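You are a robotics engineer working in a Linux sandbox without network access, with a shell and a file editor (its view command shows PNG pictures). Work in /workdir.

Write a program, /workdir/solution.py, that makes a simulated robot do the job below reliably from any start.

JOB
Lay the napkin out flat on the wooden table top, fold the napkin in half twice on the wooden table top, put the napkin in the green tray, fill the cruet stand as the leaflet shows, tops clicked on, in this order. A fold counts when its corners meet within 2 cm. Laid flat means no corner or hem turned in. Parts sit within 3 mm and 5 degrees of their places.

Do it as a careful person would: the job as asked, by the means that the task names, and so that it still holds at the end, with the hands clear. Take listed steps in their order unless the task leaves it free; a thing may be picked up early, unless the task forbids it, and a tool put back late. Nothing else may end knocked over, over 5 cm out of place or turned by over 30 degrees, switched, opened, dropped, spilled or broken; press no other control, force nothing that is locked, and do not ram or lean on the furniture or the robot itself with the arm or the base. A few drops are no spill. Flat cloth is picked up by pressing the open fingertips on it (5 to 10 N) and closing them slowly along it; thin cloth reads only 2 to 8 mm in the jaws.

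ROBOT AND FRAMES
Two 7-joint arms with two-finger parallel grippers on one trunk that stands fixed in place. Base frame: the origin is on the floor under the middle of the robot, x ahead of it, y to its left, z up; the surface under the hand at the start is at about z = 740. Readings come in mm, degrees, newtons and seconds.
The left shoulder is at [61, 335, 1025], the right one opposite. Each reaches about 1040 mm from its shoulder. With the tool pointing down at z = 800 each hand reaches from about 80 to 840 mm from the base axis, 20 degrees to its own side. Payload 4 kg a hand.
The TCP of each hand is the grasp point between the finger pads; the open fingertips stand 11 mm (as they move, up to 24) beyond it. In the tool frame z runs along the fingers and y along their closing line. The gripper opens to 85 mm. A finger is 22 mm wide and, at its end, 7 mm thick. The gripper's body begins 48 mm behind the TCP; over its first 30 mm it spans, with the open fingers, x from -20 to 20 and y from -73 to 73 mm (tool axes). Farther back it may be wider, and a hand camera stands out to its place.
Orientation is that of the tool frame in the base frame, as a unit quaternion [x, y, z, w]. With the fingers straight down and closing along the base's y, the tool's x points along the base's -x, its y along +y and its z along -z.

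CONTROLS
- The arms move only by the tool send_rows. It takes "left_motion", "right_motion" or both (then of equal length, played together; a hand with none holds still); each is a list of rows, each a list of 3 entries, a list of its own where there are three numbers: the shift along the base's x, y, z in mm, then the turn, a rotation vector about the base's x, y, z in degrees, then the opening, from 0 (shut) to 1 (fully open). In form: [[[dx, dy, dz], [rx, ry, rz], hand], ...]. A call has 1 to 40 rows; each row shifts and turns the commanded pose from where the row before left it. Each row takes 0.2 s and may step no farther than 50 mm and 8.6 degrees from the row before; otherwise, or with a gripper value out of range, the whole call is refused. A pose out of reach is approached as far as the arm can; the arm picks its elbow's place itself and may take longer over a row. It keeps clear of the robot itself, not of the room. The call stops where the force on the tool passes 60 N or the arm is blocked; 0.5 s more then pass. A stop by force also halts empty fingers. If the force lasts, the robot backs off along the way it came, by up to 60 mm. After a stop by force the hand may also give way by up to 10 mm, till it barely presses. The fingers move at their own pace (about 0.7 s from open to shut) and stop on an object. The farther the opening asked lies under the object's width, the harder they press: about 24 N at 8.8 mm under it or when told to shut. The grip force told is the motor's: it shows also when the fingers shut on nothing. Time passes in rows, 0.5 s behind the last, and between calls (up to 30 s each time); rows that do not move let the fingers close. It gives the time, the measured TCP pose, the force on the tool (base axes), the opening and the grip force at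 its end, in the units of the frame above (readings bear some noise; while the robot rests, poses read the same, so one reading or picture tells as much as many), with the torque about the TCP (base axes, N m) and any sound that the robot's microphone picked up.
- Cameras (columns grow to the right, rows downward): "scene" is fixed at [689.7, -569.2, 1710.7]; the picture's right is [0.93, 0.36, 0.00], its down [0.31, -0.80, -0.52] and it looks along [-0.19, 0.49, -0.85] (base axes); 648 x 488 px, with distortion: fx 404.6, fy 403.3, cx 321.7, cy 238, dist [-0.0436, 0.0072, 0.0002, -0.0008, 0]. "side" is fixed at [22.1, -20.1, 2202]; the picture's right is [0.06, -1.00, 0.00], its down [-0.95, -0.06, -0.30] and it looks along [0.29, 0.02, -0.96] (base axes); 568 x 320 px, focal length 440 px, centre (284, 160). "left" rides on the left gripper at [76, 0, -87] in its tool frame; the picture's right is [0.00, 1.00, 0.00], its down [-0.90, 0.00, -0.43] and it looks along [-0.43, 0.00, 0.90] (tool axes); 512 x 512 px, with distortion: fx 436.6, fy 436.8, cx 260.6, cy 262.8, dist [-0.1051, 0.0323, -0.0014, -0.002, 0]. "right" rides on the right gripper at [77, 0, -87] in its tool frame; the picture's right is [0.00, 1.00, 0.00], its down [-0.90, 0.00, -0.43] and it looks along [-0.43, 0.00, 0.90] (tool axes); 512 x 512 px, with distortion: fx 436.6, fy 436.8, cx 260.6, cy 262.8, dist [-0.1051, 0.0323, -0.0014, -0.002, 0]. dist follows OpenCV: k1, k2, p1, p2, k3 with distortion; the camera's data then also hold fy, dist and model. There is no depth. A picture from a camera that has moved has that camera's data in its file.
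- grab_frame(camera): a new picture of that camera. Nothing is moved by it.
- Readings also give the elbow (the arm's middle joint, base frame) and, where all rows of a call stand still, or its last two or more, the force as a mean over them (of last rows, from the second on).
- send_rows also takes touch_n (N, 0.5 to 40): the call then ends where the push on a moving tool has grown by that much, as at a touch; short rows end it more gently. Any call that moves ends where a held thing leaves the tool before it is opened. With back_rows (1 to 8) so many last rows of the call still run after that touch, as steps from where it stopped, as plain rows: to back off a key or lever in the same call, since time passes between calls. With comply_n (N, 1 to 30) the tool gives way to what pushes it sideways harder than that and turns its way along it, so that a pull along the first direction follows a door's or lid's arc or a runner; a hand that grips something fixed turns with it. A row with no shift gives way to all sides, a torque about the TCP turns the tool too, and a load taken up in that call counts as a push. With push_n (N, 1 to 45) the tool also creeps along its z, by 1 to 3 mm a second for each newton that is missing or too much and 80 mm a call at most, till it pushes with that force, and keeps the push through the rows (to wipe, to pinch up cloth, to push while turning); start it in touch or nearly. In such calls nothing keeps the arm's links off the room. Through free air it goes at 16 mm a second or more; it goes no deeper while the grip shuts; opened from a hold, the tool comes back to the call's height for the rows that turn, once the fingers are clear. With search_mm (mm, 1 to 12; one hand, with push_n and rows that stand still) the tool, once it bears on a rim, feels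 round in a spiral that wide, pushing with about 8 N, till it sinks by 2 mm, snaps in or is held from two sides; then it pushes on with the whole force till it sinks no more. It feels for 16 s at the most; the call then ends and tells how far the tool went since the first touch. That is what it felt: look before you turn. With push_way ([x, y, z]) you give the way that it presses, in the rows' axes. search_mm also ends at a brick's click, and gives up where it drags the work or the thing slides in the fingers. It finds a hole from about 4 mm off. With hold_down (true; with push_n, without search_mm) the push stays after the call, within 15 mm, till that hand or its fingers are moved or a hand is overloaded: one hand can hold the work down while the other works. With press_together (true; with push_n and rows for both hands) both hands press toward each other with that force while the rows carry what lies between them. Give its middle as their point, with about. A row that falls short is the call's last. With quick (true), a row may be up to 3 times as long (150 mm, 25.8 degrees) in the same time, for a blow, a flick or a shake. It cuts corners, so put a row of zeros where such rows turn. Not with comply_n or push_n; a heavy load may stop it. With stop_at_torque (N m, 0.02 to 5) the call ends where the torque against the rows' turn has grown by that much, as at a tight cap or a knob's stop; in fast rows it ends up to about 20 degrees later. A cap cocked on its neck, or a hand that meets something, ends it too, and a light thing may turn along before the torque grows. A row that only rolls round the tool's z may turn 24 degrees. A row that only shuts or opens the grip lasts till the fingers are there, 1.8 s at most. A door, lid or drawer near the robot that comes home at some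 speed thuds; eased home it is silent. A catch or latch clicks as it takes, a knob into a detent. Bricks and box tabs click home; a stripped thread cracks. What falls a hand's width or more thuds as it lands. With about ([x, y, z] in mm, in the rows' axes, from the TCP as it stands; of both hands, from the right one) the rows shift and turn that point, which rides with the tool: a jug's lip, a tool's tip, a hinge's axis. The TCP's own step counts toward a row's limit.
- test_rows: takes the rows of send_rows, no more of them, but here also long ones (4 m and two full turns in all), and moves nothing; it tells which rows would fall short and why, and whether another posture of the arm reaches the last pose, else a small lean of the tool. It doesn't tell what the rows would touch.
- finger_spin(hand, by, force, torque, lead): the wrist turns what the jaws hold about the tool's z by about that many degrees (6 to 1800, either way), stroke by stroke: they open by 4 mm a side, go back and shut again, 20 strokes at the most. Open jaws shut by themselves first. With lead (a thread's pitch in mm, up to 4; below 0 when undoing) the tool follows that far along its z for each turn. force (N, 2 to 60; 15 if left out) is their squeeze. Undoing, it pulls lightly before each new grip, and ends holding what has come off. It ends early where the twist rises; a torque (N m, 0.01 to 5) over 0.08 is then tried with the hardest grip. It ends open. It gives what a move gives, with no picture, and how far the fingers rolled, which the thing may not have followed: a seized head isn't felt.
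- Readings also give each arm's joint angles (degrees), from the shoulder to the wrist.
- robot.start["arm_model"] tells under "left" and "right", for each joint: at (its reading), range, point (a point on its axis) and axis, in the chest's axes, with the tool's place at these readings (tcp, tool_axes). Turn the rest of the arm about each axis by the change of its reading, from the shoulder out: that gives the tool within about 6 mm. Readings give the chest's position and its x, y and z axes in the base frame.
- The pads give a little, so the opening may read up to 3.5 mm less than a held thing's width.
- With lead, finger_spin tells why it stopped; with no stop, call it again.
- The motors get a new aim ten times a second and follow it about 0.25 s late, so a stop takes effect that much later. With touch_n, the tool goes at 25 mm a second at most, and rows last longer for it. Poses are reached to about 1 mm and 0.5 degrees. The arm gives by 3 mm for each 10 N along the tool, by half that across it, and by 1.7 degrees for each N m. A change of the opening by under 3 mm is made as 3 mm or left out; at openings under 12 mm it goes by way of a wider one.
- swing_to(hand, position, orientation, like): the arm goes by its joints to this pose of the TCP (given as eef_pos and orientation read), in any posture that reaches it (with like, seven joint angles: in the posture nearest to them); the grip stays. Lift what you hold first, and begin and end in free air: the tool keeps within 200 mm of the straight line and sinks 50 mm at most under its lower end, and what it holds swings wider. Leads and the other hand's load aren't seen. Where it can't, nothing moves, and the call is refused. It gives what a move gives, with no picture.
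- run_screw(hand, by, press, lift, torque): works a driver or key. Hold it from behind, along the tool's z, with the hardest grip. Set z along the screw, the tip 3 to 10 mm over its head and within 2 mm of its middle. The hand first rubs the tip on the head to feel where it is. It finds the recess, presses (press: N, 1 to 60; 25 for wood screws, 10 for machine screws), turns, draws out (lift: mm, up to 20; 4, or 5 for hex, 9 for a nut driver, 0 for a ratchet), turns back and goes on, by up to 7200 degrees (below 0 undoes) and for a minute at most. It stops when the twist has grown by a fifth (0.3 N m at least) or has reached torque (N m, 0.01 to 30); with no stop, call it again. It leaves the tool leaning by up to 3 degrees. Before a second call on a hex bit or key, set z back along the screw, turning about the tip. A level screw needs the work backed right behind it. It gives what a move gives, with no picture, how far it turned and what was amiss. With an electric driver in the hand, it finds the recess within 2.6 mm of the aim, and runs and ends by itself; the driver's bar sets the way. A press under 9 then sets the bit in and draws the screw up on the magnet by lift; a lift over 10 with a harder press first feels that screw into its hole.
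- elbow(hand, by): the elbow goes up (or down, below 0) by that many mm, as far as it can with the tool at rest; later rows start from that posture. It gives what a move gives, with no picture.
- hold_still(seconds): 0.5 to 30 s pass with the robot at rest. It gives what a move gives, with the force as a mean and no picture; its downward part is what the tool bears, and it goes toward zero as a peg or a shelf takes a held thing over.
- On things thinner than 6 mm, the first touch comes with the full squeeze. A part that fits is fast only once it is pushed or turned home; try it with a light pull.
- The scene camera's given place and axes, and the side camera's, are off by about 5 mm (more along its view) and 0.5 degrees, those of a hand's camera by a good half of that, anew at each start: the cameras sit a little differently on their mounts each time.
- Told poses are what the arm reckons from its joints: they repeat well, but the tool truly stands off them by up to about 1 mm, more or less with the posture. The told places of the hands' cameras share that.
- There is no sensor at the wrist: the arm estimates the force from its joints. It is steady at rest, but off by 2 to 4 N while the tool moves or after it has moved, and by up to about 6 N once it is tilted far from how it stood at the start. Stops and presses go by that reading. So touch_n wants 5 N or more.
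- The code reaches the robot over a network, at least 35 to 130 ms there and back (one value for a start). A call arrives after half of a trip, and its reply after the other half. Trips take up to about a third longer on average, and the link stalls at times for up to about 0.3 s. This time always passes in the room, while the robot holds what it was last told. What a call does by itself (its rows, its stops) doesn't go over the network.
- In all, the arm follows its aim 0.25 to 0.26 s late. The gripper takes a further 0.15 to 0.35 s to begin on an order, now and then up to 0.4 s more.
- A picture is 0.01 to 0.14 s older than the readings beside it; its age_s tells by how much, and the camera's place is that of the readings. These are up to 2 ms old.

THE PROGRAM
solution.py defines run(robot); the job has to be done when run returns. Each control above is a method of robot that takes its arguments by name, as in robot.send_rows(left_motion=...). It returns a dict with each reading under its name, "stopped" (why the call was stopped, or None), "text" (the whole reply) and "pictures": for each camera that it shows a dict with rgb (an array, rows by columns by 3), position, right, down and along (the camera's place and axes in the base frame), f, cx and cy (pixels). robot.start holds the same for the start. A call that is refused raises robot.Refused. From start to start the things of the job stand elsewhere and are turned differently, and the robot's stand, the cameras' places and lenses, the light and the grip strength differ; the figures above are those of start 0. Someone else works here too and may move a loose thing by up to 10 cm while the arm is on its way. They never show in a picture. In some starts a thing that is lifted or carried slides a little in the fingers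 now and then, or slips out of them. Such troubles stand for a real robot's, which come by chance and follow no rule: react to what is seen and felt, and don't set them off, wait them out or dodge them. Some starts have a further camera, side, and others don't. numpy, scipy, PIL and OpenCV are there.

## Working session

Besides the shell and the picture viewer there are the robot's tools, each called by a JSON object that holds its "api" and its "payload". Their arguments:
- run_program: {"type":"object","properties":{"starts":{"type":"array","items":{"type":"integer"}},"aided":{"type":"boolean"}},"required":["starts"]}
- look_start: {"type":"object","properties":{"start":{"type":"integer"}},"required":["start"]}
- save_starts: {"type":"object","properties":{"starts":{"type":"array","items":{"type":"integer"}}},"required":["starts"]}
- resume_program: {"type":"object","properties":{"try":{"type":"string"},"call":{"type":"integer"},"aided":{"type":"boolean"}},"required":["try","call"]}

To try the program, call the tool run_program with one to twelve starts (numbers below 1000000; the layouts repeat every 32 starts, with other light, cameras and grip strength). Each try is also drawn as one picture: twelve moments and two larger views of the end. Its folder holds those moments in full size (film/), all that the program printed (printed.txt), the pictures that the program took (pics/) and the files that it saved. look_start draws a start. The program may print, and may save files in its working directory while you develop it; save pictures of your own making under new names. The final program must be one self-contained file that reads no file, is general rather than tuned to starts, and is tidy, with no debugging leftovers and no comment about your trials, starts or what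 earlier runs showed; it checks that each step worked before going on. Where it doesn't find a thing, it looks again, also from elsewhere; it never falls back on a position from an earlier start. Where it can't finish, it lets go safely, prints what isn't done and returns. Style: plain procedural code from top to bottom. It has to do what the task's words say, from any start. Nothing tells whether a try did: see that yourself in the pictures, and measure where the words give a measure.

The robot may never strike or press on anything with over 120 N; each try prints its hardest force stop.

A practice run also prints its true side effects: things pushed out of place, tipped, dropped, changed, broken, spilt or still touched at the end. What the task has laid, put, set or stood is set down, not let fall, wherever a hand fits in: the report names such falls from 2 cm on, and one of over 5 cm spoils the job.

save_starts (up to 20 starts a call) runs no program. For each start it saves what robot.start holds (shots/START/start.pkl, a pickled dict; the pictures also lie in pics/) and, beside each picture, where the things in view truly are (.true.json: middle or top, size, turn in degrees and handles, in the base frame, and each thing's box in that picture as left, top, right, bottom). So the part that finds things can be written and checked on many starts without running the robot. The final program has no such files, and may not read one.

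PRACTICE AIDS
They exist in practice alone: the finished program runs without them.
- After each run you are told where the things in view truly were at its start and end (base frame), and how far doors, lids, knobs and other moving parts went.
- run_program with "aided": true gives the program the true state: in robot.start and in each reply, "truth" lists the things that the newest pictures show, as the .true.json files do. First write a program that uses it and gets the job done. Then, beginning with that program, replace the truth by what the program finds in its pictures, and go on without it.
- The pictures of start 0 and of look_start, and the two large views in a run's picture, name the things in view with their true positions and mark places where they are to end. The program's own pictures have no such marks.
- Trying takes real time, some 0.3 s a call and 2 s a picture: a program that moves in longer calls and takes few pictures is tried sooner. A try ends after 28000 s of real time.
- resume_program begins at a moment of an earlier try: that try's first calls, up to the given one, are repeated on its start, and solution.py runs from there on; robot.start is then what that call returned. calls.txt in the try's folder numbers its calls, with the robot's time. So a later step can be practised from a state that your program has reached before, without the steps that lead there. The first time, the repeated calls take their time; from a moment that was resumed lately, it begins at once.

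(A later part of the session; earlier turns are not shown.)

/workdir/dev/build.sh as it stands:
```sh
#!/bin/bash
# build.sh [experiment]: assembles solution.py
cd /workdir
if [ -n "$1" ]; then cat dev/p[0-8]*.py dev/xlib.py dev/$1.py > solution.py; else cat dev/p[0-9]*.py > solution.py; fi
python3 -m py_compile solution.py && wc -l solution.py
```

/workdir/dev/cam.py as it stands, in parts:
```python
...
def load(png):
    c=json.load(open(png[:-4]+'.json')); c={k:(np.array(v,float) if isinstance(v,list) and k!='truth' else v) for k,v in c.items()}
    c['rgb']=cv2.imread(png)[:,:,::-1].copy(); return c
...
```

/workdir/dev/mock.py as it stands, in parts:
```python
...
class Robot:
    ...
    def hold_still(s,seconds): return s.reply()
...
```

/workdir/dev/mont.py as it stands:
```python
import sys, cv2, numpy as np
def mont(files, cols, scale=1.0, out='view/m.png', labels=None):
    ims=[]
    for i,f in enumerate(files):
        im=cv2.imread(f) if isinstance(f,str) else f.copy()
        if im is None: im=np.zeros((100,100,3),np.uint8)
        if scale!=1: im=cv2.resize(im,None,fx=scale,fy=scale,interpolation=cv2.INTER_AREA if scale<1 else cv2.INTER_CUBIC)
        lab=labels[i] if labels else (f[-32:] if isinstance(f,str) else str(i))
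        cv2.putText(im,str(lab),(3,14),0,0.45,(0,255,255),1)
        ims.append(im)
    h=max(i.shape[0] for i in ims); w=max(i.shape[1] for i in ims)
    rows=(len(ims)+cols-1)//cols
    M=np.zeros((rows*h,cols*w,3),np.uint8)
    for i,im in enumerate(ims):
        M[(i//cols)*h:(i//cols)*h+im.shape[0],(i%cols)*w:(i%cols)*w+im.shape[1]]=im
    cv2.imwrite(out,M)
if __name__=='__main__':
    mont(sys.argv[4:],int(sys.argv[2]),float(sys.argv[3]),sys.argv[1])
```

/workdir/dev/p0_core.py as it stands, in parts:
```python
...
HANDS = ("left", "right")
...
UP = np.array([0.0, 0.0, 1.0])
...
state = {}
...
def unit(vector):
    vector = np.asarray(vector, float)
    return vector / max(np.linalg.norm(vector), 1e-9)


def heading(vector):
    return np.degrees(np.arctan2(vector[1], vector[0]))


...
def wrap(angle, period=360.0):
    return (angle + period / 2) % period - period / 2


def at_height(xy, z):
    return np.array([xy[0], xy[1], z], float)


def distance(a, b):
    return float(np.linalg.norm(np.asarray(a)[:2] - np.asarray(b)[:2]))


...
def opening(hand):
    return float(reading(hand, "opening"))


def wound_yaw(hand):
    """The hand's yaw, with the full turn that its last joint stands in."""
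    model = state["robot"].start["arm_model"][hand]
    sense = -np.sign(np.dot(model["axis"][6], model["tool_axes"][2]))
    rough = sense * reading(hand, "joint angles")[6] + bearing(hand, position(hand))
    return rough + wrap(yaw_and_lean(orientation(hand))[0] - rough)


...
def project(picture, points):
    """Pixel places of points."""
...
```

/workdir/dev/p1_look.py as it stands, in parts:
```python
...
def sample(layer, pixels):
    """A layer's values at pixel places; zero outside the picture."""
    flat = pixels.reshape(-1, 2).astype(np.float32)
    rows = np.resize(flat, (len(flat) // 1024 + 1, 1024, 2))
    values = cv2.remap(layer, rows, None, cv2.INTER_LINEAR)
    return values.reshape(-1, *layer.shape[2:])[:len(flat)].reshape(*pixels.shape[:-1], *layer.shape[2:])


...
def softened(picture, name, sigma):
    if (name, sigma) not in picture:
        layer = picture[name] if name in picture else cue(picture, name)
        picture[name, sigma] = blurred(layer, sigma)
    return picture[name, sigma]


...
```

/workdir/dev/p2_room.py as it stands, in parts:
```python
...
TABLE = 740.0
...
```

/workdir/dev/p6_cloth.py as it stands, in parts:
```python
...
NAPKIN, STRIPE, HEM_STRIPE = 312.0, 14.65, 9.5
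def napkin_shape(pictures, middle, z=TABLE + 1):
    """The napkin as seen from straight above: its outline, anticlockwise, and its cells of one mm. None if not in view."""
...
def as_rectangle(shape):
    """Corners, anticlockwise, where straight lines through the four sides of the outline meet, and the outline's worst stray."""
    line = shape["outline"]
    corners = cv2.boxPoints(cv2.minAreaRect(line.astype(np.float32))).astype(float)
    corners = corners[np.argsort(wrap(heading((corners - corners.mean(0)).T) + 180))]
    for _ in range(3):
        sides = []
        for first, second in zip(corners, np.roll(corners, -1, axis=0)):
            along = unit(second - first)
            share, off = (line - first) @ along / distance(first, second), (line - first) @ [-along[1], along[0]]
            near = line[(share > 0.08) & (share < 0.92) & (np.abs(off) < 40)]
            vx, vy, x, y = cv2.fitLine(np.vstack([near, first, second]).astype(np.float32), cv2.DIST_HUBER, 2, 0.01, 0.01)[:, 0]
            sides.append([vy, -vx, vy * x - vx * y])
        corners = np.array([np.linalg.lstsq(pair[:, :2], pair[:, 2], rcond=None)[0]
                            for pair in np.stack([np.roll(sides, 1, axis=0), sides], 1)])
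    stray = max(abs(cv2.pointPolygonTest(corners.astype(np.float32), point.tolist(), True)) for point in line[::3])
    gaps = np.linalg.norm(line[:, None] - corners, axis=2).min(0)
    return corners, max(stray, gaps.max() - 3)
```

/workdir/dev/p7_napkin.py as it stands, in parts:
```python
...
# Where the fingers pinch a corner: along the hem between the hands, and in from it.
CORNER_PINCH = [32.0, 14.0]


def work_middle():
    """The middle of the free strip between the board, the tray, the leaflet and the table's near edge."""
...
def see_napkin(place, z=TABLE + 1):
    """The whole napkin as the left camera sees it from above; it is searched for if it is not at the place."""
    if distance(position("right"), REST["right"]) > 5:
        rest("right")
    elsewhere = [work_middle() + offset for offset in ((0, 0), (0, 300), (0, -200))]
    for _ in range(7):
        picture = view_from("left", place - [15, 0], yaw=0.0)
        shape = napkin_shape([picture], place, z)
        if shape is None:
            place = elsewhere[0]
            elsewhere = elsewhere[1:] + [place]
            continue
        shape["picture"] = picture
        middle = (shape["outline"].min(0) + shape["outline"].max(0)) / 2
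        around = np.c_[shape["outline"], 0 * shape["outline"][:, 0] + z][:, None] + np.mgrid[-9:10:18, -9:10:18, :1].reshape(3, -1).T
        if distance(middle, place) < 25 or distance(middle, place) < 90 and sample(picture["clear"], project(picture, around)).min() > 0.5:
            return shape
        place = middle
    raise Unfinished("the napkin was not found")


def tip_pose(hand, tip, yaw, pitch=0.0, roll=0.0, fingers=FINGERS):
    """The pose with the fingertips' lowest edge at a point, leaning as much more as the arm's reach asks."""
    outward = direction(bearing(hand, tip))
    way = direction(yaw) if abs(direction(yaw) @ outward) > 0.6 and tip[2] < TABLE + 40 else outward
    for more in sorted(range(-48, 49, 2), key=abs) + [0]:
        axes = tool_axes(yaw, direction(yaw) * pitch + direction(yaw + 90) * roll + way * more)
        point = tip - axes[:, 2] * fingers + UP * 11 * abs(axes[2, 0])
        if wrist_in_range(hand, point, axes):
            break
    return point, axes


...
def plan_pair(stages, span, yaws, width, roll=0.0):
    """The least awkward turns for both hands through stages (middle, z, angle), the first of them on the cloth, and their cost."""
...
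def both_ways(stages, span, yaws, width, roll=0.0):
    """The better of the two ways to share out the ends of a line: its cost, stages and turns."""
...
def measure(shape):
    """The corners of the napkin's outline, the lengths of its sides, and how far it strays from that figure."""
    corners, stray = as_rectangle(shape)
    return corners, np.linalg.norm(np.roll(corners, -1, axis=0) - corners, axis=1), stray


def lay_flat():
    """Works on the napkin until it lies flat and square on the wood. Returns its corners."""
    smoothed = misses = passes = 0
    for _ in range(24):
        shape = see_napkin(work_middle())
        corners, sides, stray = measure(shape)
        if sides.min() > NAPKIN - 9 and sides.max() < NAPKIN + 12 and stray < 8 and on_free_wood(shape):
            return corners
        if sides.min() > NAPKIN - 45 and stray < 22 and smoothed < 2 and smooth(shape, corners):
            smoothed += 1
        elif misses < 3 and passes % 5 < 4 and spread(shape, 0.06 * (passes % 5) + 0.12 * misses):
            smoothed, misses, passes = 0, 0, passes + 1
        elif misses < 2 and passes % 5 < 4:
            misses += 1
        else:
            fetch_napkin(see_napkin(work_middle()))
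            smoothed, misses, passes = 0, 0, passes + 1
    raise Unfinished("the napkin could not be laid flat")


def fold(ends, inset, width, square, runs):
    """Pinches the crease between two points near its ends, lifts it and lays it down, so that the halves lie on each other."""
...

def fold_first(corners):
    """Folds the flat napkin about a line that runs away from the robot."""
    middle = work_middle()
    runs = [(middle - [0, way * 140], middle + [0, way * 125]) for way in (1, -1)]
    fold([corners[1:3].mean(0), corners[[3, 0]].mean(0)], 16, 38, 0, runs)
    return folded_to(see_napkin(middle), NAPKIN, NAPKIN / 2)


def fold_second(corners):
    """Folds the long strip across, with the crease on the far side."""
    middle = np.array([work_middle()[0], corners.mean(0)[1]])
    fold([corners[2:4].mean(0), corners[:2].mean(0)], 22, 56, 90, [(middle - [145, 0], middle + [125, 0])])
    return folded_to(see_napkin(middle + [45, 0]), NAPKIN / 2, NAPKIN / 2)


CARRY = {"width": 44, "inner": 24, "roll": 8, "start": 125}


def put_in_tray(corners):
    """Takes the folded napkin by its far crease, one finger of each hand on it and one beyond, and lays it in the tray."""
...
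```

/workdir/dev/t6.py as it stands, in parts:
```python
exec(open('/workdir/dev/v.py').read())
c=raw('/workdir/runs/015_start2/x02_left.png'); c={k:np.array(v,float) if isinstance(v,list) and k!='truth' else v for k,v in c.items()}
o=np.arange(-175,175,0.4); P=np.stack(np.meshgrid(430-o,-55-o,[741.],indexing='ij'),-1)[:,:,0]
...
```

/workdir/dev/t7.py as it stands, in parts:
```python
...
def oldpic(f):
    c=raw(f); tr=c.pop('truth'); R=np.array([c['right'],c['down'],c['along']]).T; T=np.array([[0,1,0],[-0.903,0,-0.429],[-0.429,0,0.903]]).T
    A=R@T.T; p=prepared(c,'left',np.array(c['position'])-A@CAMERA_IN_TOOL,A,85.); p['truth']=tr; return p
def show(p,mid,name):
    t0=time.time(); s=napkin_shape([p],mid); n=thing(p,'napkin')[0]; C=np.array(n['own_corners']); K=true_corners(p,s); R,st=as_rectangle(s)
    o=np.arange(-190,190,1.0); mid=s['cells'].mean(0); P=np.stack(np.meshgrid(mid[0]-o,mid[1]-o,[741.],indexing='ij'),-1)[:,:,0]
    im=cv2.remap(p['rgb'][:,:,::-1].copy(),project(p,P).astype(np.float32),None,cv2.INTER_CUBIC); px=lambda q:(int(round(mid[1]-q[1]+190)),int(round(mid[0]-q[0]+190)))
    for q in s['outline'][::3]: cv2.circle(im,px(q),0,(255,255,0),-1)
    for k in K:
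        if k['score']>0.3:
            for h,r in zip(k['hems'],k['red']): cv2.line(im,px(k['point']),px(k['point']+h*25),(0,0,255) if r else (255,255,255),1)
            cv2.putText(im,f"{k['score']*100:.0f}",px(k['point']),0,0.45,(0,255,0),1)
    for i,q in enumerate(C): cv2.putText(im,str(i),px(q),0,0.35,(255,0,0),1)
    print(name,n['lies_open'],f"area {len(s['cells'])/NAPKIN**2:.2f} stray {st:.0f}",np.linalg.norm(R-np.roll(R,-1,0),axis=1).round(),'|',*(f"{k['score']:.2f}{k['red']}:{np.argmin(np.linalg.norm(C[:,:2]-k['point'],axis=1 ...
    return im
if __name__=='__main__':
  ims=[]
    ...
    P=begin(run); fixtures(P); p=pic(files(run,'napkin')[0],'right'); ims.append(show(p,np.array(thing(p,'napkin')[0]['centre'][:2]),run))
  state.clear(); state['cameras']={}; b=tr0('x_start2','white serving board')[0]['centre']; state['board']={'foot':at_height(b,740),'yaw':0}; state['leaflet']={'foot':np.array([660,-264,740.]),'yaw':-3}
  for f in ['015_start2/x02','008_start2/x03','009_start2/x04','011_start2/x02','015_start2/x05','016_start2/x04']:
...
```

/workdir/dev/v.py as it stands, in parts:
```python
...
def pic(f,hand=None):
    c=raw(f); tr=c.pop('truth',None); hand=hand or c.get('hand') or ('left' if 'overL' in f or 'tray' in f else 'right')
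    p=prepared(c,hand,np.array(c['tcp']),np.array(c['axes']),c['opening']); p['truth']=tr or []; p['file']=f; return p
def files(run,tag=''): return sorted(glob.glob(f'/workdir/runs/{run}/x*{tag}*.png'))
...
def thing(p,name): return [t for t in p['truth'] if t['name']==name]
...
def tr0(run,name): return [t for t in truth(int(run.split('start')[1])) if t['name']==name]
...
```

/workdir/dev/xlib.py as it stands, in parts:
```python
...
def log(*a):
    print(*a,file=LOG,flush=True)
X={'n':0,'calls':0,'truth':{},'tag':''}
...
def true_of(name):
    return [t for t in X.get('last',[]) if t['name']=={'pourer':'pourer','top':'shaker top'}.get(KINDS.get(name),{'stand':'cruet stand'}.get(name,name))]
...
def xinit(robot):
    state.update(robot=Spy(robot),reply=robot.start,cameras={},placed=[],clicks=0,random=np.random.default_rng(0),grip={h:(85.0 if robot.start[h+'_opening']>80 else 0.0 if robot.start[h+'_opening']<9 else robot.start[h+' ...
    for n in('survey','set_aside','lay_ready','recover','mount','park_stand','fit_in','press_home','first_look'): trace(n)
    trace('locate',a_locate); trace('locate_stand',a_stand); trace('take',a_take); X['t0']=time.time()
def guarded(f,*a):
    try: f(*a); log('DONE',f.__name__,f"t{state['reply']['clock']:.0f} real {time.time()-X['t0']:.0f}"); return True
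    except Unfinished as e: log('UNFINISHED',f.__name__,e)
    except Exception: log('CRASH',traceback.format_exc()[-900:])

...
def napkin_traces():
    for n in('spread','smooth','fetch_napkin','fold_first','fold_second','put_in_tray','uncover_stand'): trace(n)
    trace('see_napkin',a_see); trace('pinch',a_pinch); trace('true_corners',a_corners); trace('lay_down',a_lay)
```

View /workdir/view/m.png

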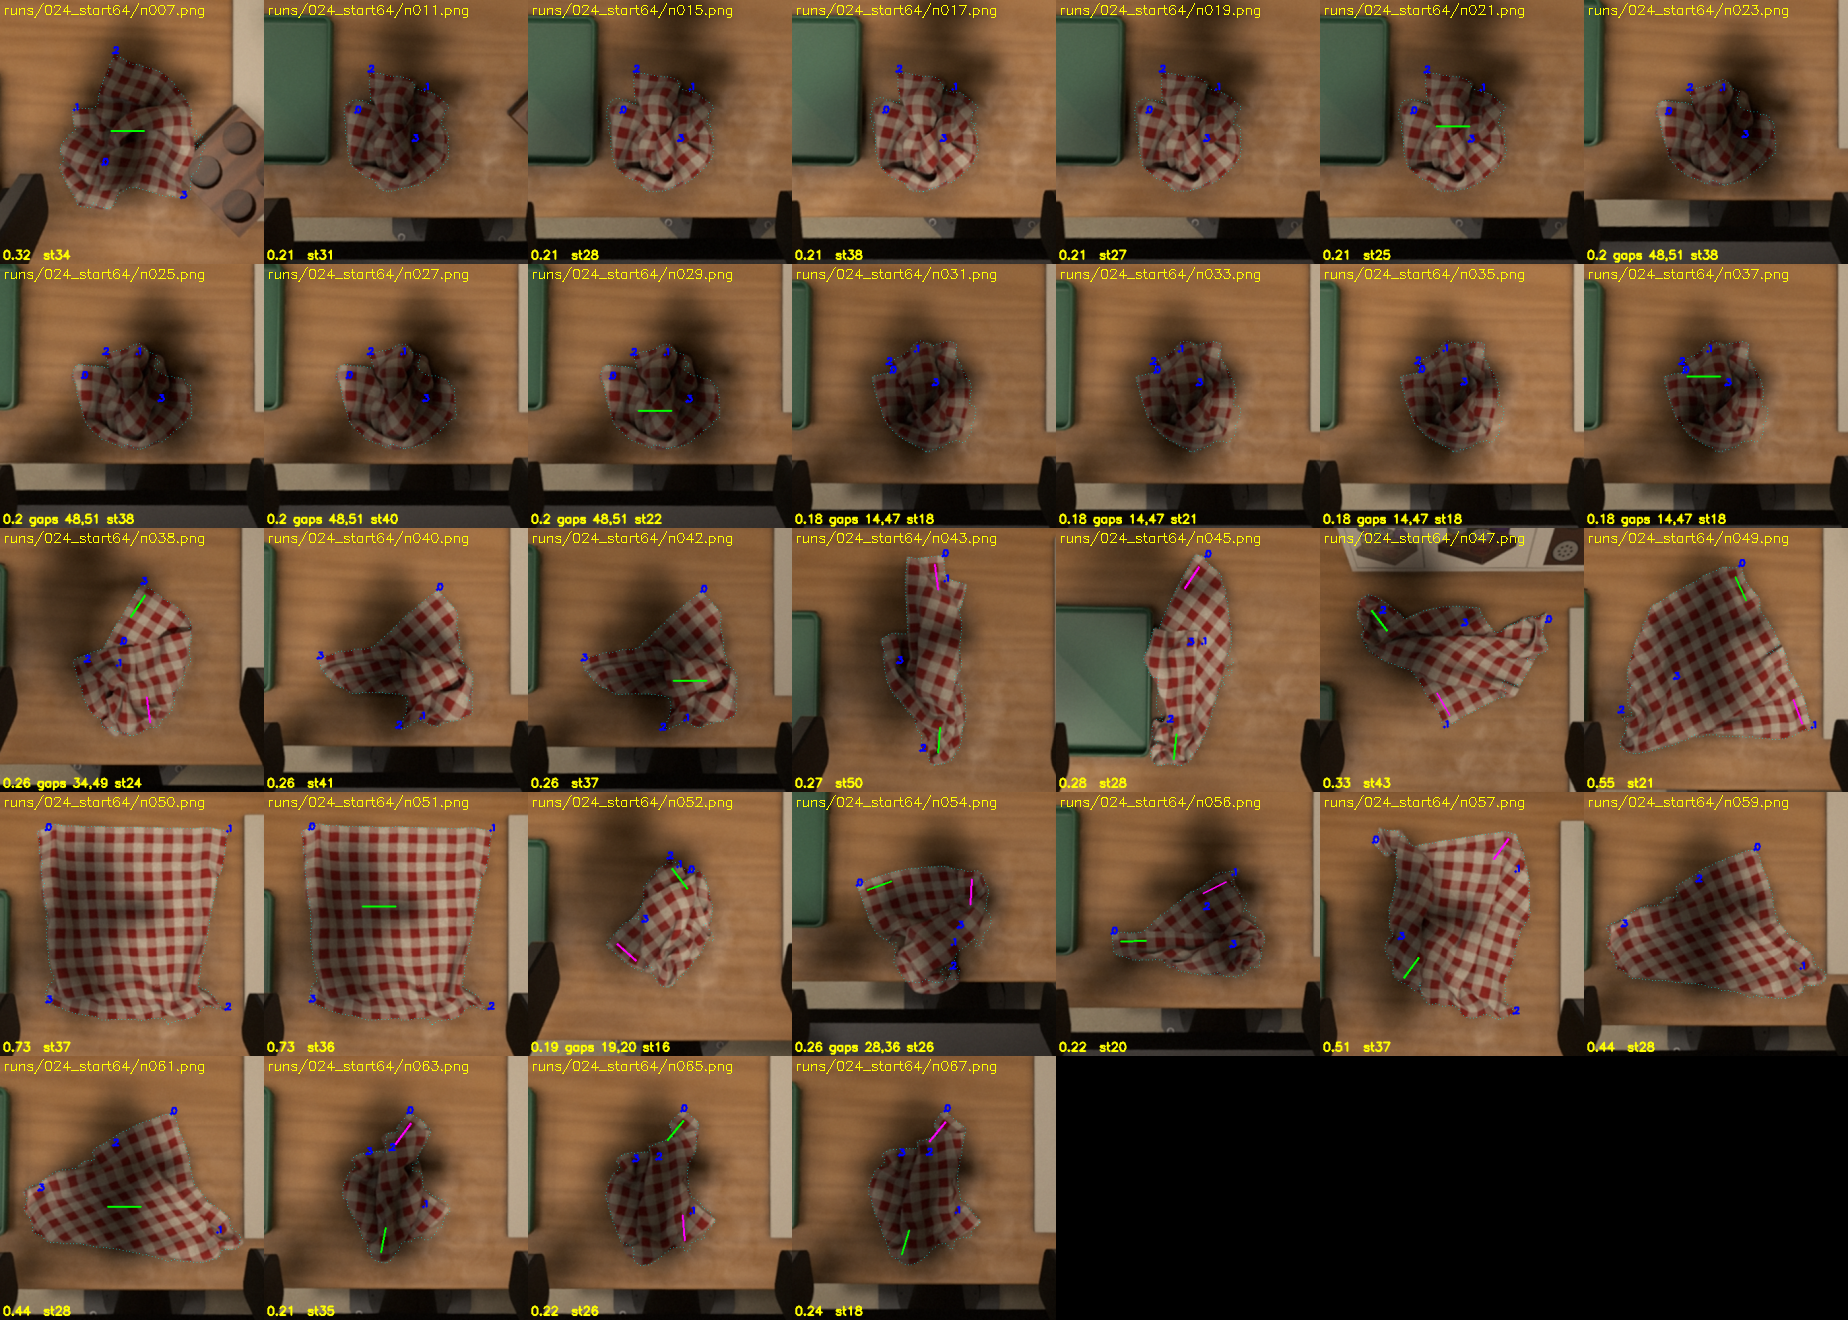

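```bash
cd /workdir
python3 - <<'E'
p='/workdir/dev/p6_cloth.py'; s=open(p).read()
s=s.replace("np.argsort(wrap(heading((corners - corners.mean(0)).T) + 180))","np.argsort(heading((corners - corners.mean(0)).T))")
s=s.replace('"""Corners, anticlockwise, where straight lines','"""Corners, anticlockwise from the near right, where straight lines')
open(p,'w').write(s)
E
cat > dev/t8.py <<'E'
exec(open('/workdir/dev/t7.py').read().split("if __name__")[0])
def prof(p,a,b,inset):
    e=unit(b-a); n=np.array([-e[1],e[0]]); s=np.arange(-8,distance(a,b)+8,0.5); d=np.arange(inset,inset+29.3,1.0)
    P=a+s[:,None,None]*e+d[None,:,None]*n; v=sample(softened(p,'redness',0.5),project(p,np.concatenate([P,0*P[...,:1]+741],-1))).mean(1)
    v=v-ndimage.uniform_filter1d(v,59); i=np.nonzero(np.sign(v[1:])!=np.sign(v[:-1]))[0]; z=s[i]+0.5*v[i]/(v[i]-v[i+1]); return z,np.sign(v[i+1])
def rep(p):
    sh=napkin_shape([p],np.array(thing(p,'napkin')[0]['centre'][:2])); R,st=as_rectangle(sh); C=np.array(thing(p,'napkin')[0]['own_corners']); print(R.round().tolist(),C.tolist())
    for k in range(4):
        a,b=R[k],R[(k+1)%4]; z,sg=prof(p,a,b,3); m=distance(a,b)/2; j=np.argmin(abs(z-m)); print(k,f'len {2*m:.0f} nearest boundary {z[j]-m:+.1f} sign {sg[j]}','n before',(z[:j]>5).sum(),'after',(z[j+1:]<2*m-5).sum(),np.diff(z[(z>5)&(z<2*m-5)])[::1].round().astype(int))
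b=tr0('x_start2','white serving board')[0]['centre']; state['board']={'foot':at_height(b,740),'yaw':0}; state['leaflet']={'foot':np.array([660,-264,740.]),'yaw':-3}
state['cameras']={}; rep(oldpic('/workdir/runs/015_start2/x02_left.png'))
state['cameras']={}; pic(files('024_start66','first')[0]); rep(pic(files('024_start66','')[17]))
import pickle; m=pickle.load(open('/workdir/shots/2/start.pkl','rb'))['arm_model']; print([(m[h]['axis'][6],m[h]['tool_axes'][2]) for h in HANDS])
E
cd dev; python3 t8.py
```

```text
[[275.0, -214.0], [586.0, -212.0], [588.0, 103.0], [278.0, 101.0]] [[273.0, -212.0, 742.0], [582.0, -210.0, 749.0], [586.0, 99.0, 751.0], [275.0, 103.0, 741.0]]
0 len 311 nearest boundary +1.7 sign 1.0 n before 10 after 10 [14 14 14 15 15 15 15 15 15 15 15 15 14 14 15 15 15 15 14 14]
1 len 315 nearest boundary -0.3 sign 1.0 n before 10 after 10 [14 15 15 15 15 15 15 15 15 15 15 15 15 15 15 15 15 15 15 15]
2 len 310 nearest boundary -1.5 sign -1.0 n before 10 after 10 [15 15 15 15 15 15 14 13 15 15 15 15 15 15 15 15 15 15 15 15]
3 len 315 nearest boundary -1.0 sign -1.0 n before 10 after 10 [14 14 15 15 15 15 15 14 15 15 15 15 15 15 15 15 15 15 14 13]
[[301.0, -248.0], [608.0, -262.0], [615.0, 44.0], [301.0, 55.0]] [[308.0, 60.0, 741.0], [304.0, -247.0, 741.0], [607.0, -261.0, 741.0], [613.0, 44.0, 749.0]]
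0 len 307 nearest boundary -0.3 sign 1.0 n before 10 after 10 [14 14 14 14 15 15 14 15 15 15 14 15 14 14 14 15 14 14 15 14]
1 len 306 nearest boundary +2.3 sign -1.0 n before 10 after 10 [14 15 15 14 15 15 15 14 15 14 15 15 14 14 15 15 15 15 14 13]
2 len 314 nearest boundary -0.9 sign -1.0 n before 10 after 10 [15 15 15 14 15 15 14 14 15 14 15 15 15 14 15 15 14 14 15 14]
3 len 303 nearest boundary -3.4 sign 1.0 n before 10 after 10 [14 13 13 14 15 15 14 15 14 15 14 14 14 15 15 15 14 15 14 14]
[([0.001, -0.0003, -1.0], [0.001, -0.0003, -1.0]), ([0.0009, -0.0005, 1.0], [-0.0009, 0.0005, -1.0])]
```

```bash
cd /workdir; python3 - <<'E'
import cv2,glob,numpy as np
a=[cv2.resize(cv2.imread(glob.glob(f'runs/024_start66/x0{n}*.png')[0])[y:y+330,x:x+330],None,fx=2,fy=2,interpolation=cv2.INTER_CUBIC) for n,x,y in((18,95,90),(19,50,80),(20,100,90))]
cv2.imwrite('view/m.png',np.hstack(a))
E
sed -n '/fold_first/,/put_in/p' runs/024_start66/log.txt | grep '^    c' | cut -c1-200; grep -A1 -B0 -E '^(17[2-9]|18[0-8]) ' runs/024_start66/joints.txt | cut -c1-170 | head -20
```

```text
    c175 t282 l[317.  -96.8 770. ] F[-1. -2.  0.] o38.1 r[ 596.1 -109.7  771.5] F[ 0.  1. -1.] o38.1 {'touch_n': 12}   
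    c176 t284 l[317.1 -97.5 764. ] F[2. 1. 8.] o38.4 r[ 596.7 -109.5  764.6] F[-3.  0.  8.] o38.4 {'push_n': 8}   
    c177 t288 l[317.6 -97.7 765.2] F[-0.  1.  7.] o2.0 r[ 596.5 -108.6  766.3] F[-1.  1.  6.] o1.7 {'push_n': 7}   
    c191 t314 l[462.5  16.8 769.6] F[-0.  1.  2.] o56.0 r[472.7 -97.8 772. ] F[ 1. -0.  0.] o56.0 {'touch_n': 12}   
    c192 t315 l[463.1  16.1 761.2] F[-2.  2.  8.] o56.3 r[473.3 -95.6 763.6] F[-2. -4.  8.] o56.8 {'push_n': 8}   
    c193 t324 l[464.9  15.6 765.7] F[-2. -0.  6.] o4.5 r[472.6 -95.2 768.8] F[-1. -1.  7.] o7.6 {'push_n': 7}   
174 send_rows 279.3 l [318. -97. 814.] [ 58.  41.  -1.  94.   2.  46. -58.] r [ 595. -108.  814.] [ 23.  49.   2.  75.  -1.  56. -24.]
175 send_rows 282.4 l [317. -97. 770.] [ 58.  45.  -2.  95.   1.  40. -57.] r [ 596. -110.  772.] [ 23.  53.   1.  76.  -1.  51. -24.]
176 send_rows 284.3 l [317. -98. 764.] [ 58.  46.  -1.  95.   1.  39. -57.] r [ 597. -110.  765.] [ 23.  53.   1.  77.  -1.  50. -24.]
177 send_rows 287.7 l [318. -98. 765.] [ 58.  46.  -1.  95.   1.  39. -57.] r [ 596. -109.  766.] [ 23.  53.   1.  77.  -2.  50. -24.]
178 send_rows 288.7 l [317. -97. 773.] [ 58.  45.  -2.  95.   1.  40. -57.] r [ 596. -110.  772.] [ 23.  53.   1.  76.  -2.  51. -24.]
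179 send_rows 291.8 l [ 317. -126.  934.] [ 60.  34.  -2.  80.   1.  65. -59.] r [ 595. -139.  934.] [ 20.  40.   1.  69.  -1.  71. -21.]
180 send_rows 293.5 l [ 320. -241.  929.] [ 65.  50.  -0.  51.   0.  80. -65.] r [ 603. -242.  929.] [10. 38.  1. 74. -0. 68. -9.]
181 send_rows 298.1 l [320.  22. 770.] [ 49.  38.  -1. 115.   2.  27. -51.] r [604.  23. 770.] [ 34.  62.   2.  56.  -2.  62. -32.]
182 send_rows 299.6 l [320.  22. 770.] [ 49.  38.  -1. 115.   2.  27. -52.] r [604.  23. 769.] [ 34.  62.   2.  56.  -2.  62. -32.]
183 send_rows 301.2 l [320.  23. 861.] [ 48.  27.  -2. 111.   1.  42. -51.] r [604.  23. 859.] [ 34.  56.   2.  51.  -1.  73. -32.]
185 send_rows 304.2 l [320.  23. 860.] [ 48.  27.  -2. 111.   1.  42. -51.] r [ 480. -431. 1051.] [-10.  17.   6.  85.  -2.  78.  16.]
187 send_rows 306.4 l [ 415. -102. 1119.] [ 65.  24.   5.  68.  21.  76. -64.] r [ 481. -430. 1050.] [-9. 17.  6. 85. -2. 78. 15.]
190 send_rows 311.2 l [464.  17. 813.] [  48.   42.   16.   92.  -16.   48. -120.] r [473. -97. 815.] [ 29.  37.  10. 104. -29.  39. -84.]
```

View /workdir/view/m.png

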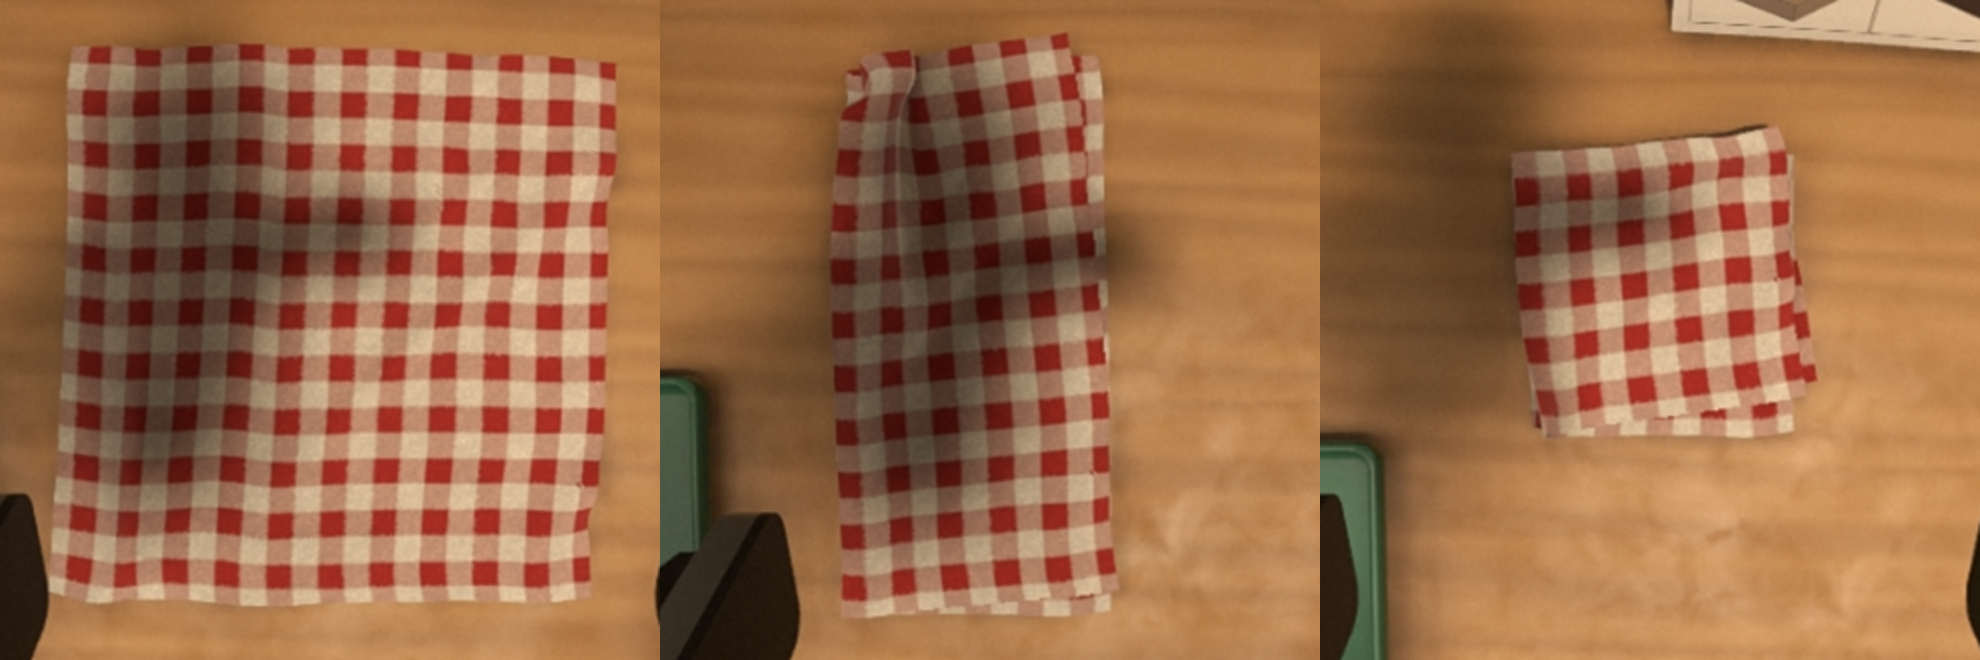

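```bash
cd /workdir; ls runs/020_start0 | head -40 | tr '\n' ' '; python3 - <<'E'
import cv2,glob,numpy as np
fs=glob.glob('runs/02[0-4]*/x*.png'); sc=[]
import json
for f in fs:
    d=json.load(open(f[:-4]+'.json'))
    if d['position'][2]>1060: continue
    im=cv2.imread(f).astype(float)+6; t=np.log(im[...,2]/im[...,1]); u=np.log(im[...,1]/im[...,0]); m=(t>0.9)&(u<0.35)
    sc.append((m.mean()*cv2.Laplacian(im[...,1],cv2.CV_64F).std(),f))
sc.sort(reverse=True); print(sc[:3])
cv2.imwrite('view/m.png',np.hstack([cv2.resize(cv2.imread(f),None,fx=1.3,fy=1.3,interpolation=cv2.INTER_CUBIC) for _,f in sc[:3]]))
E
```

```text
calls.txt film film.png log.txt pics printed.txt solution.py x01_overL.json x01_overL.png x02_overR.json x02_overR.png x03_mid.json x03_mid.png x04_tray.json x04_tray.png x05_mid.json x05_mid.png x06_napkin.json x06_napkin.png x07_stand.json x07_stand.png x08_standup.json x08_standup.png x09_stand2.json x09_stand2.png x10_oil-cruet.json x10_oil-cruet.png x11_carry.json x11_carry.png x12_vinegar-cruet.json x12_vinegar-cruet.png x13_cheese-shaker.json x13_cheese-shaker.png x14_carry.json x14_carry.png x15_chili-shaker.json x15_chili-shaker.png x16_carry.json x16_carry.png x17_first-top.json Traceback (most recent call last):
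  File "<stdin>", line 5, in <module>
FileNotFoundError: [Errno 2] No such file or directory: 'runs/021_start53/x001_first_look.json'
```

View /workdir/view/m.png

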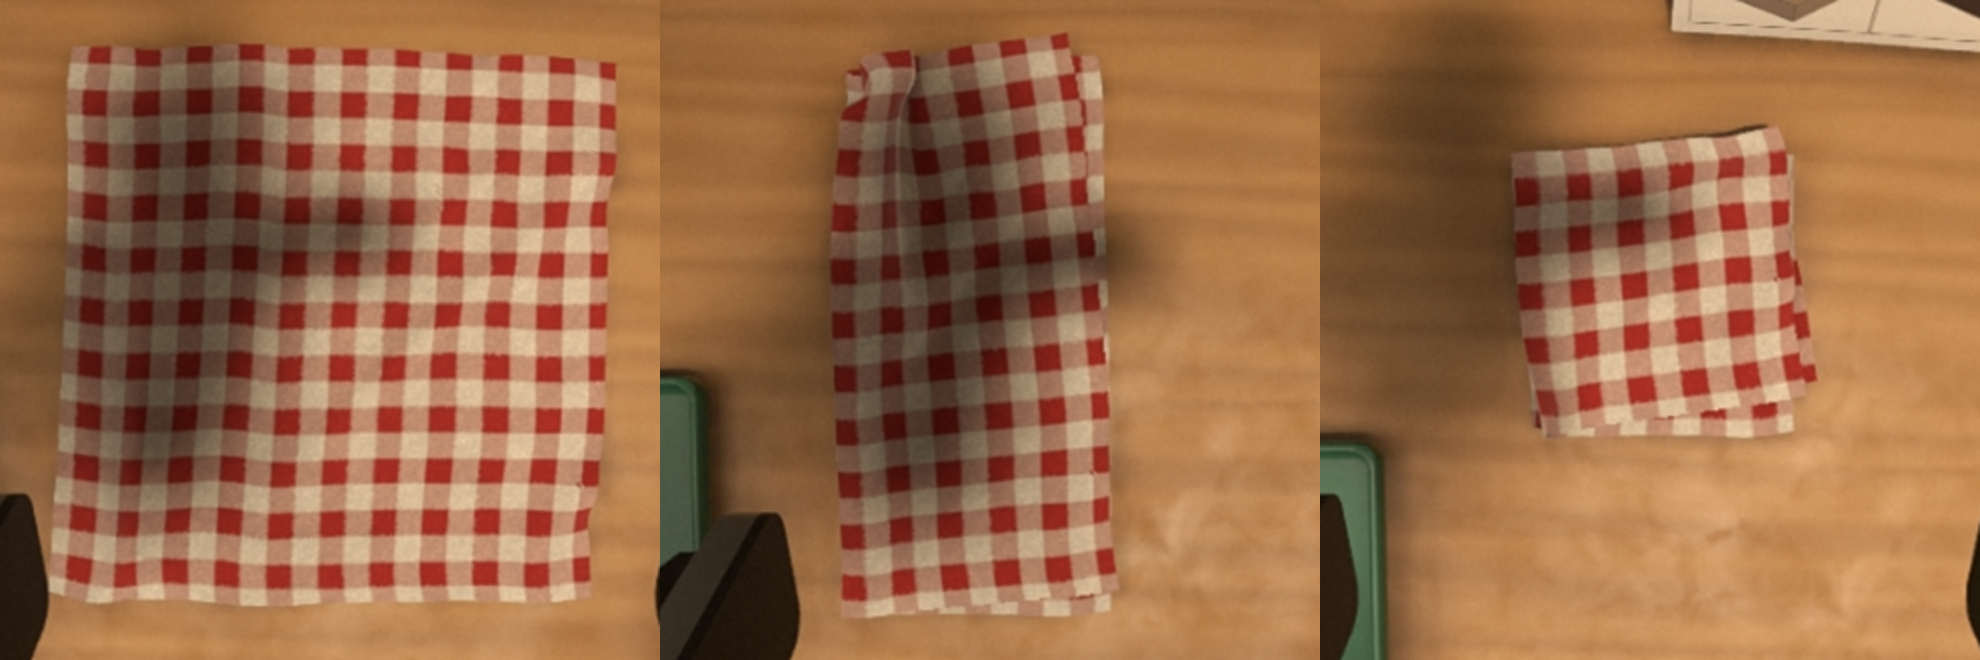

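```bash
cd /workdir; cat >> dev/p6_cloth.py <<'E'


def hem_middle(picture, first, second):
    """The napkin's own middle on the side from one corner to the next: the nearest place where its stripes change."""
    along, middle = unit(second - first), (first + second) / 2
    offsets, depths = np.arange(-2 * STRIPE, 2 * STRIPE, 0.5), np.arange(3, 3 + 2 * STRIPE)
    places = at_height(middle, TABLE + 1) + offsets[:, None, None] * at_height(along, 0) + depths[:, None] * np.cross(UP, at_height(along, 0))
    profile = sample(softened(picture, "redness", 0.5), project(picture, places)).mean(1)
    reddest = np.angle((profile - profile.mean()) @ np.exp(1j * np.pi * offsets / STRIPE)) * STRIPE / np.pi
    return middle + along * wrap(reddest + STRIPE / 2, STRIPE)
E
python3 - <<'E'
p='/workdir/dev/p7_napkin.py'; s=open(p).read()
s=s.replace("""            return corners
        if sides.min() > NAPKIN - 45""","""            return shape
        if sides.min() > NAPKIN - 45""")
s=s.replace("Works on the napkin until it lies flat and square on the wood. Returns its corners.","Works on the napkin until it lies flat and square on the wood.")
s=s.replace("def fold_first(corners):","def fold_first(shape):")
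s=s.replace('''    middle = work_middle()
    runs = [(middle - [0, way * 140], middle + [0, way * 125]) for way in (1, -1)]
    fold([corners[1:3].mean(0), corners[[3, 0]].mean(0)], 16, 38, 0, runs)''','''    middle, corners = work_middle(), measure(shape)[0]
    runs = [(middle - [0, way * 140], middle + [0, way * V["end1"]]) for way in (1, -1)]
    fold([hem_middle(shape["picture"], *corners[pair]) for pair in ([1, 2], [3, 0])], V["inset1"], V["width1"], 0, runs)''')
s=s.replace('22, 56, 90, [(middle - [145, 0], middle + [125, 0])])','V["inset2"], V["width2"], 90, [(middle - [145, 0], middle + [V["end2"], 0])])')
s=s.replace('''CARRY = {"width": 44, "inner": 24, "roll": 8, "start": 125}


''','')
s=s.replace('CARRY[','V[')
s=s.replace('''CORNER_PINCH = [32.0, 14.0]
''','''CORNER_PINCH = [32.0, 14.0]
V = {"end1": 125, "inset1": 16, "width1": 38, "inset2": 22, "width2": 40, "end2": 125, "width": 44, "inner": 24, "roll": 8, "start": 125}
''')
s=s.replace("_, _, turns = both_ways(stages, span, (0, 180), width, V[\"roll\"])","_, turns = plan_pair(stages, span, dict.fromkeys(HANDS, (0, 180)), width, V[\"roll\"])")
open(p,'w').write(s)
p='/workdir/dev/xlib.py'; s=open(p).read()
s+='''
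def resumed(robot,board,tray,leaflet):
    r=robot.hold_still(seconds=0.5); robot.start.update({k:v for k,v in r.items() if k not in robot.start})
    robot.start.setdefault('arm_model',{'left':{'axis':[[0,0,-1]]*7,'tool_axes':[[0,0,-1]]*3},'right':{'axis':[[0,0,1]]*7,'tool_axes':[[0,0,-1]]*3}})
    xinit(robot); napkin_traces(); state['reply']=r
    for k,v in (('board',board),('tray',tray),('leaflet',leaflet)): state[k]={'foot':np.array([v[0],v[1],740.]),'yaw':v[2]}
def peek(tag,cams=('scene',)):
    for c in cams: X['tag']=tag+'-'+c; state['robot'].grab_frame(camera=c)
    T=true_of('napkin')
    if T: C=np.array(T[0]['own_corners']); log('  PEEK',tag,X['file'][:4],(C-[0,0,740]).astype(int).tolist(),'top',T[0]['top_z'],[opening(h) for h in HANDS])
def before(name,f):
    g=globals()[name]; globals()[name]=lambda *a,**k:(f(),g(*a,**k))[1]
def after(name,f):
    g=globals()[name]; globals()[name]=lambda *a,**k:(g(*a,**k),f())[0]
'''
open(p,'w').write(s)
E
cat > dev/x6.py <<'E'
def job():
    shape=see_napkin(work_middle())
    after('pinch',lambda:peek('pinch',('left','right','scene'))); before('lay_down',lambda:peek('hang')); after('lay_down',lambda:peek('laid',('left','right','scene')))
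    fold_first(shape)
    fold_second(measure(X['shape'])[0])
    log('tray',put_in_tray(measure(X['shape'])[0]))
def run(robot):
    resumed(robot,(425,-425,0),(331,219,0),(660,-259,-3)); guarded(job)
E
dev/build.sh x6; sed -n '168,173p' runs/024_start66/calls.txt
```

```text
1889 solution.py
168 268.7 s test_rows
169 272.4 s send_rows
170 272.5 s test_rows
171 274.8 s send_rows
172 274.9 s grab_frame
173 275.5 s test_rows
```

{"api": "resume_program", "payload": {"try": "024_start66", "call": 171, "aided": true}}

```text
start 66: the program ran to its end; ended at 379 s after 72 calls; force stops 0; side effects: none; picture: runs/025_start66/film.png
truly, at the start (base frame, mm): napkin middle [413.0, -123.0, 754.0], its own corners [[389.0, -79.0, 741.0], [451.0, -65.0, 788.0], [554.0, -161.0, 741.0], [339.0, -196.0, 741.0]], 35% lying open; wooden table top top [585.0, -285.0, 740.0], turned -90.0 degrees; napkin tray top [331.0, 219.0, 745.0], turned -90.0 degrees; cruet stand middle [308.0, -381.0, 761.0], turned 28.0 degrees; oil cruet middle [475.0, -260.0, 794.0], turned 125.0 degrees; vinegar cruet middle [566.0, -471.0, 802.0], turned -141.0 degrees; cheese shaker middle [482.0, -365.0, 784.0], turned 81.0 degrees; chili shaker middle [475.0, -497.0, 784.0], turned 147.0 degrees; pourer middle [262.0, -571.0, 753.0], turned -100.0 degrees; pourer middle [379.0, -608.0, 753.0], turned 142.0 degrees; shaker top middle [454.0, -619.0, 748.0], turned 133.0 degrees; shaker top middle [585.0, -613.0, 748.0], turned -24.0 degrees; white serving board middle [425.0, -425.0, 744.0], turned -90.0 degrees; green tray middle [331.0, 219.0, 751.0], turned -90.0 degrees; cruet leaflet middle [756.0, -263.0, 873.0], turned -93.0 degrees
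truly, at the end (base frame, mm): napkin middle [316.0, 256.0, 753.0], its own corners [[206.0, 343.0, 753.0], [261.0, 141.0, 748.0], [263.0, 137.0, 746.0], [214.0, 344.0, 748.0]], 35% lying open; wooden table top top [585.0, -285.0, 740.0], turned -90.0 degrees; napkin tray top [331.0, 219.0, 745.0], turned -90.0 degrees; cruet stand middle [306.0, -715.0, 753.0], turned 27.0 degrees; oil cruet middle [562.0, -389.0, 802.0], turned 125.0 degrees; vinegar cruet middle [566.0, -471.0, 802.0], turned -141.0 degrees; cheese shaker middle [475.0, -388.0, 784.0], turned 81.0 degrees; chili shaker middle [475.0, -497.0, 784.0], turned 147.0 degrees; pourer middle [262.0, -571.0, 753.0], turned -100.0 degrees; pourer middle [379.0, -608.0, 753.0], turned 142.0 degrees; shaker top middle [454.0, -619.0, 748.0], turned 133.0 degrees; shaker top middle [585.0, -613.0, 748.0], turned -24.0 degrees; white serving board middle [425.0, -425.0, 744.0], turned -90.0 degrees; green tray middle [331.0, 219.0, 751.0], turned -90.0 degrees; cruet leaflet middle [756.0, -263.0, 873.0], turned -93.0 degrees
```

```bash
cd /workdir; grep -v '^    c' runs/025_start66/log.txt | cut -c1-190; cd runs/025_start66; ls x*png | tr '\n' ' '; cd ../..; python3 dev/mont.py view/m.png 5 0.75 $(ls runs/025_start66/x*png | grep -v -e scene -e x001)
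```

```text
  SEE n001.png 0.96  st6 sides [306. 305. 313. 303.] z [1. 1. 1. 9.] top 749.0 mid [ 457. -102.]
fold_first {} c3 t277
  pinch True 38 l yaw -3 lean 0 o2.0 r yaw -3 lean 0 o2.0
  PEEK pinch x004 [[305, 45, 1], [302, -232, 1], [612, -244, 1], [614, 30, 9]] top 763.0 [2.0, 2.0]
  PEEK hang x005 [[301, -225, 31], [313, -238, 22], [618, -243, 21], [612, -229, 27]] top 919.0 [2.0, 2.0]
  laid [ 462. -240.] [462.  24.] span 283 l o2.0 err 1 r o2.0 err 1
  PEEK laid x008 [[304, -110, 1], [308, -112, 2], [620, -118, 6], [613, -115, 1]] top 760.0 [2.0, 2.0]
  SEE n009.png 0.5 gaps 6,8 st7 sides [317. 157. 317. 153.] z [1. 1. 6. 1.] top 755.0 mid [462. -40.]
fold_second  c26 t308
  pinch True 40 l yaw 90 lean 0 o2.0 r yaw -90 lean 12 o2.0
  PEEK pinch x012 [[312, -104, 1], [321, -109, 2], [601, -118, 4], [602, -113, 1]] top 764.0 [2.0, 2.0]
  PEEK hang x013 [[312, -17, 1], [307, -111, 27], [313, -116, 26], [394, 29, 1]] top 921.0 [2.0, 2.0]
  laid [317. -40.] [587. -40.] span 113 l o2.0 err 2 r o2.0 err 2
  PEEK laid x016 [[375, 59, 1], [446, -113, 2], [452, -121, 1], [450, 57, 1]] top 768.0 [2.0, 2.0]
  SEE n017.png 0.35  st34 sides [144. 164. 222. 252.] z [1. 2. 1. 1.] top 770.0 mid [509. -20.]
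put_in_tray  c49 t344
  pinch True 44 l yaw 97 lean 25 o2.0 r yaw 97 lean 14 o2.0
  PEEK pinch x020 [[366, 59, 1], [440, -120, 2], [444, -127, 1], [441, 57, 1]] top 769.0 [2.0, 2.0]
  PEEK hang x021 [[164, 330, 22], [191, 144, 76], [200, 140, 74], [198, 323, 20]] top 970.0 [2.0, 2.0]
  laid [206. 219.] [401. 219.] span 120 l o2.0 err 1 r o2.0 err 1
  PEEK laid x024 [[207, 344, 13], [260, 141, 8], [262, 137, 6], [214, 344, 8]] top 779.0 [2.0, 2.0]
  SEE n025.png 0.35 gaps 4,8 st22 sides [144. 165. 211. 251.] z [13.  8.  6.  8.] top 778.0 mid [331. 237.]
tray (np.False_, None)
DONE job t378 real 389
x001_see_napkin.png x002_pinch-left.png x003_pinch-right.png x004_pinch-scene.png x005_hang-scene.png x006_laid-left.png x007_laid-right.png x008_laid-scene.png x009_see_napkin.png x010_pinch-left.png x011_pinch-right.png x012_pinch-scene.png x013_hang-scene.png x014_laid-left.png x015_laid-right.png x016_laid-scene.png x017_see_napkin.png x018_pinch-left.png x019_pinch-right.png x020_pinch-scene.png x021_hang-scene.png x022_laid-left.png x023_laid-right.png x024_laid-scene.png x025_see_napkin.png 
```

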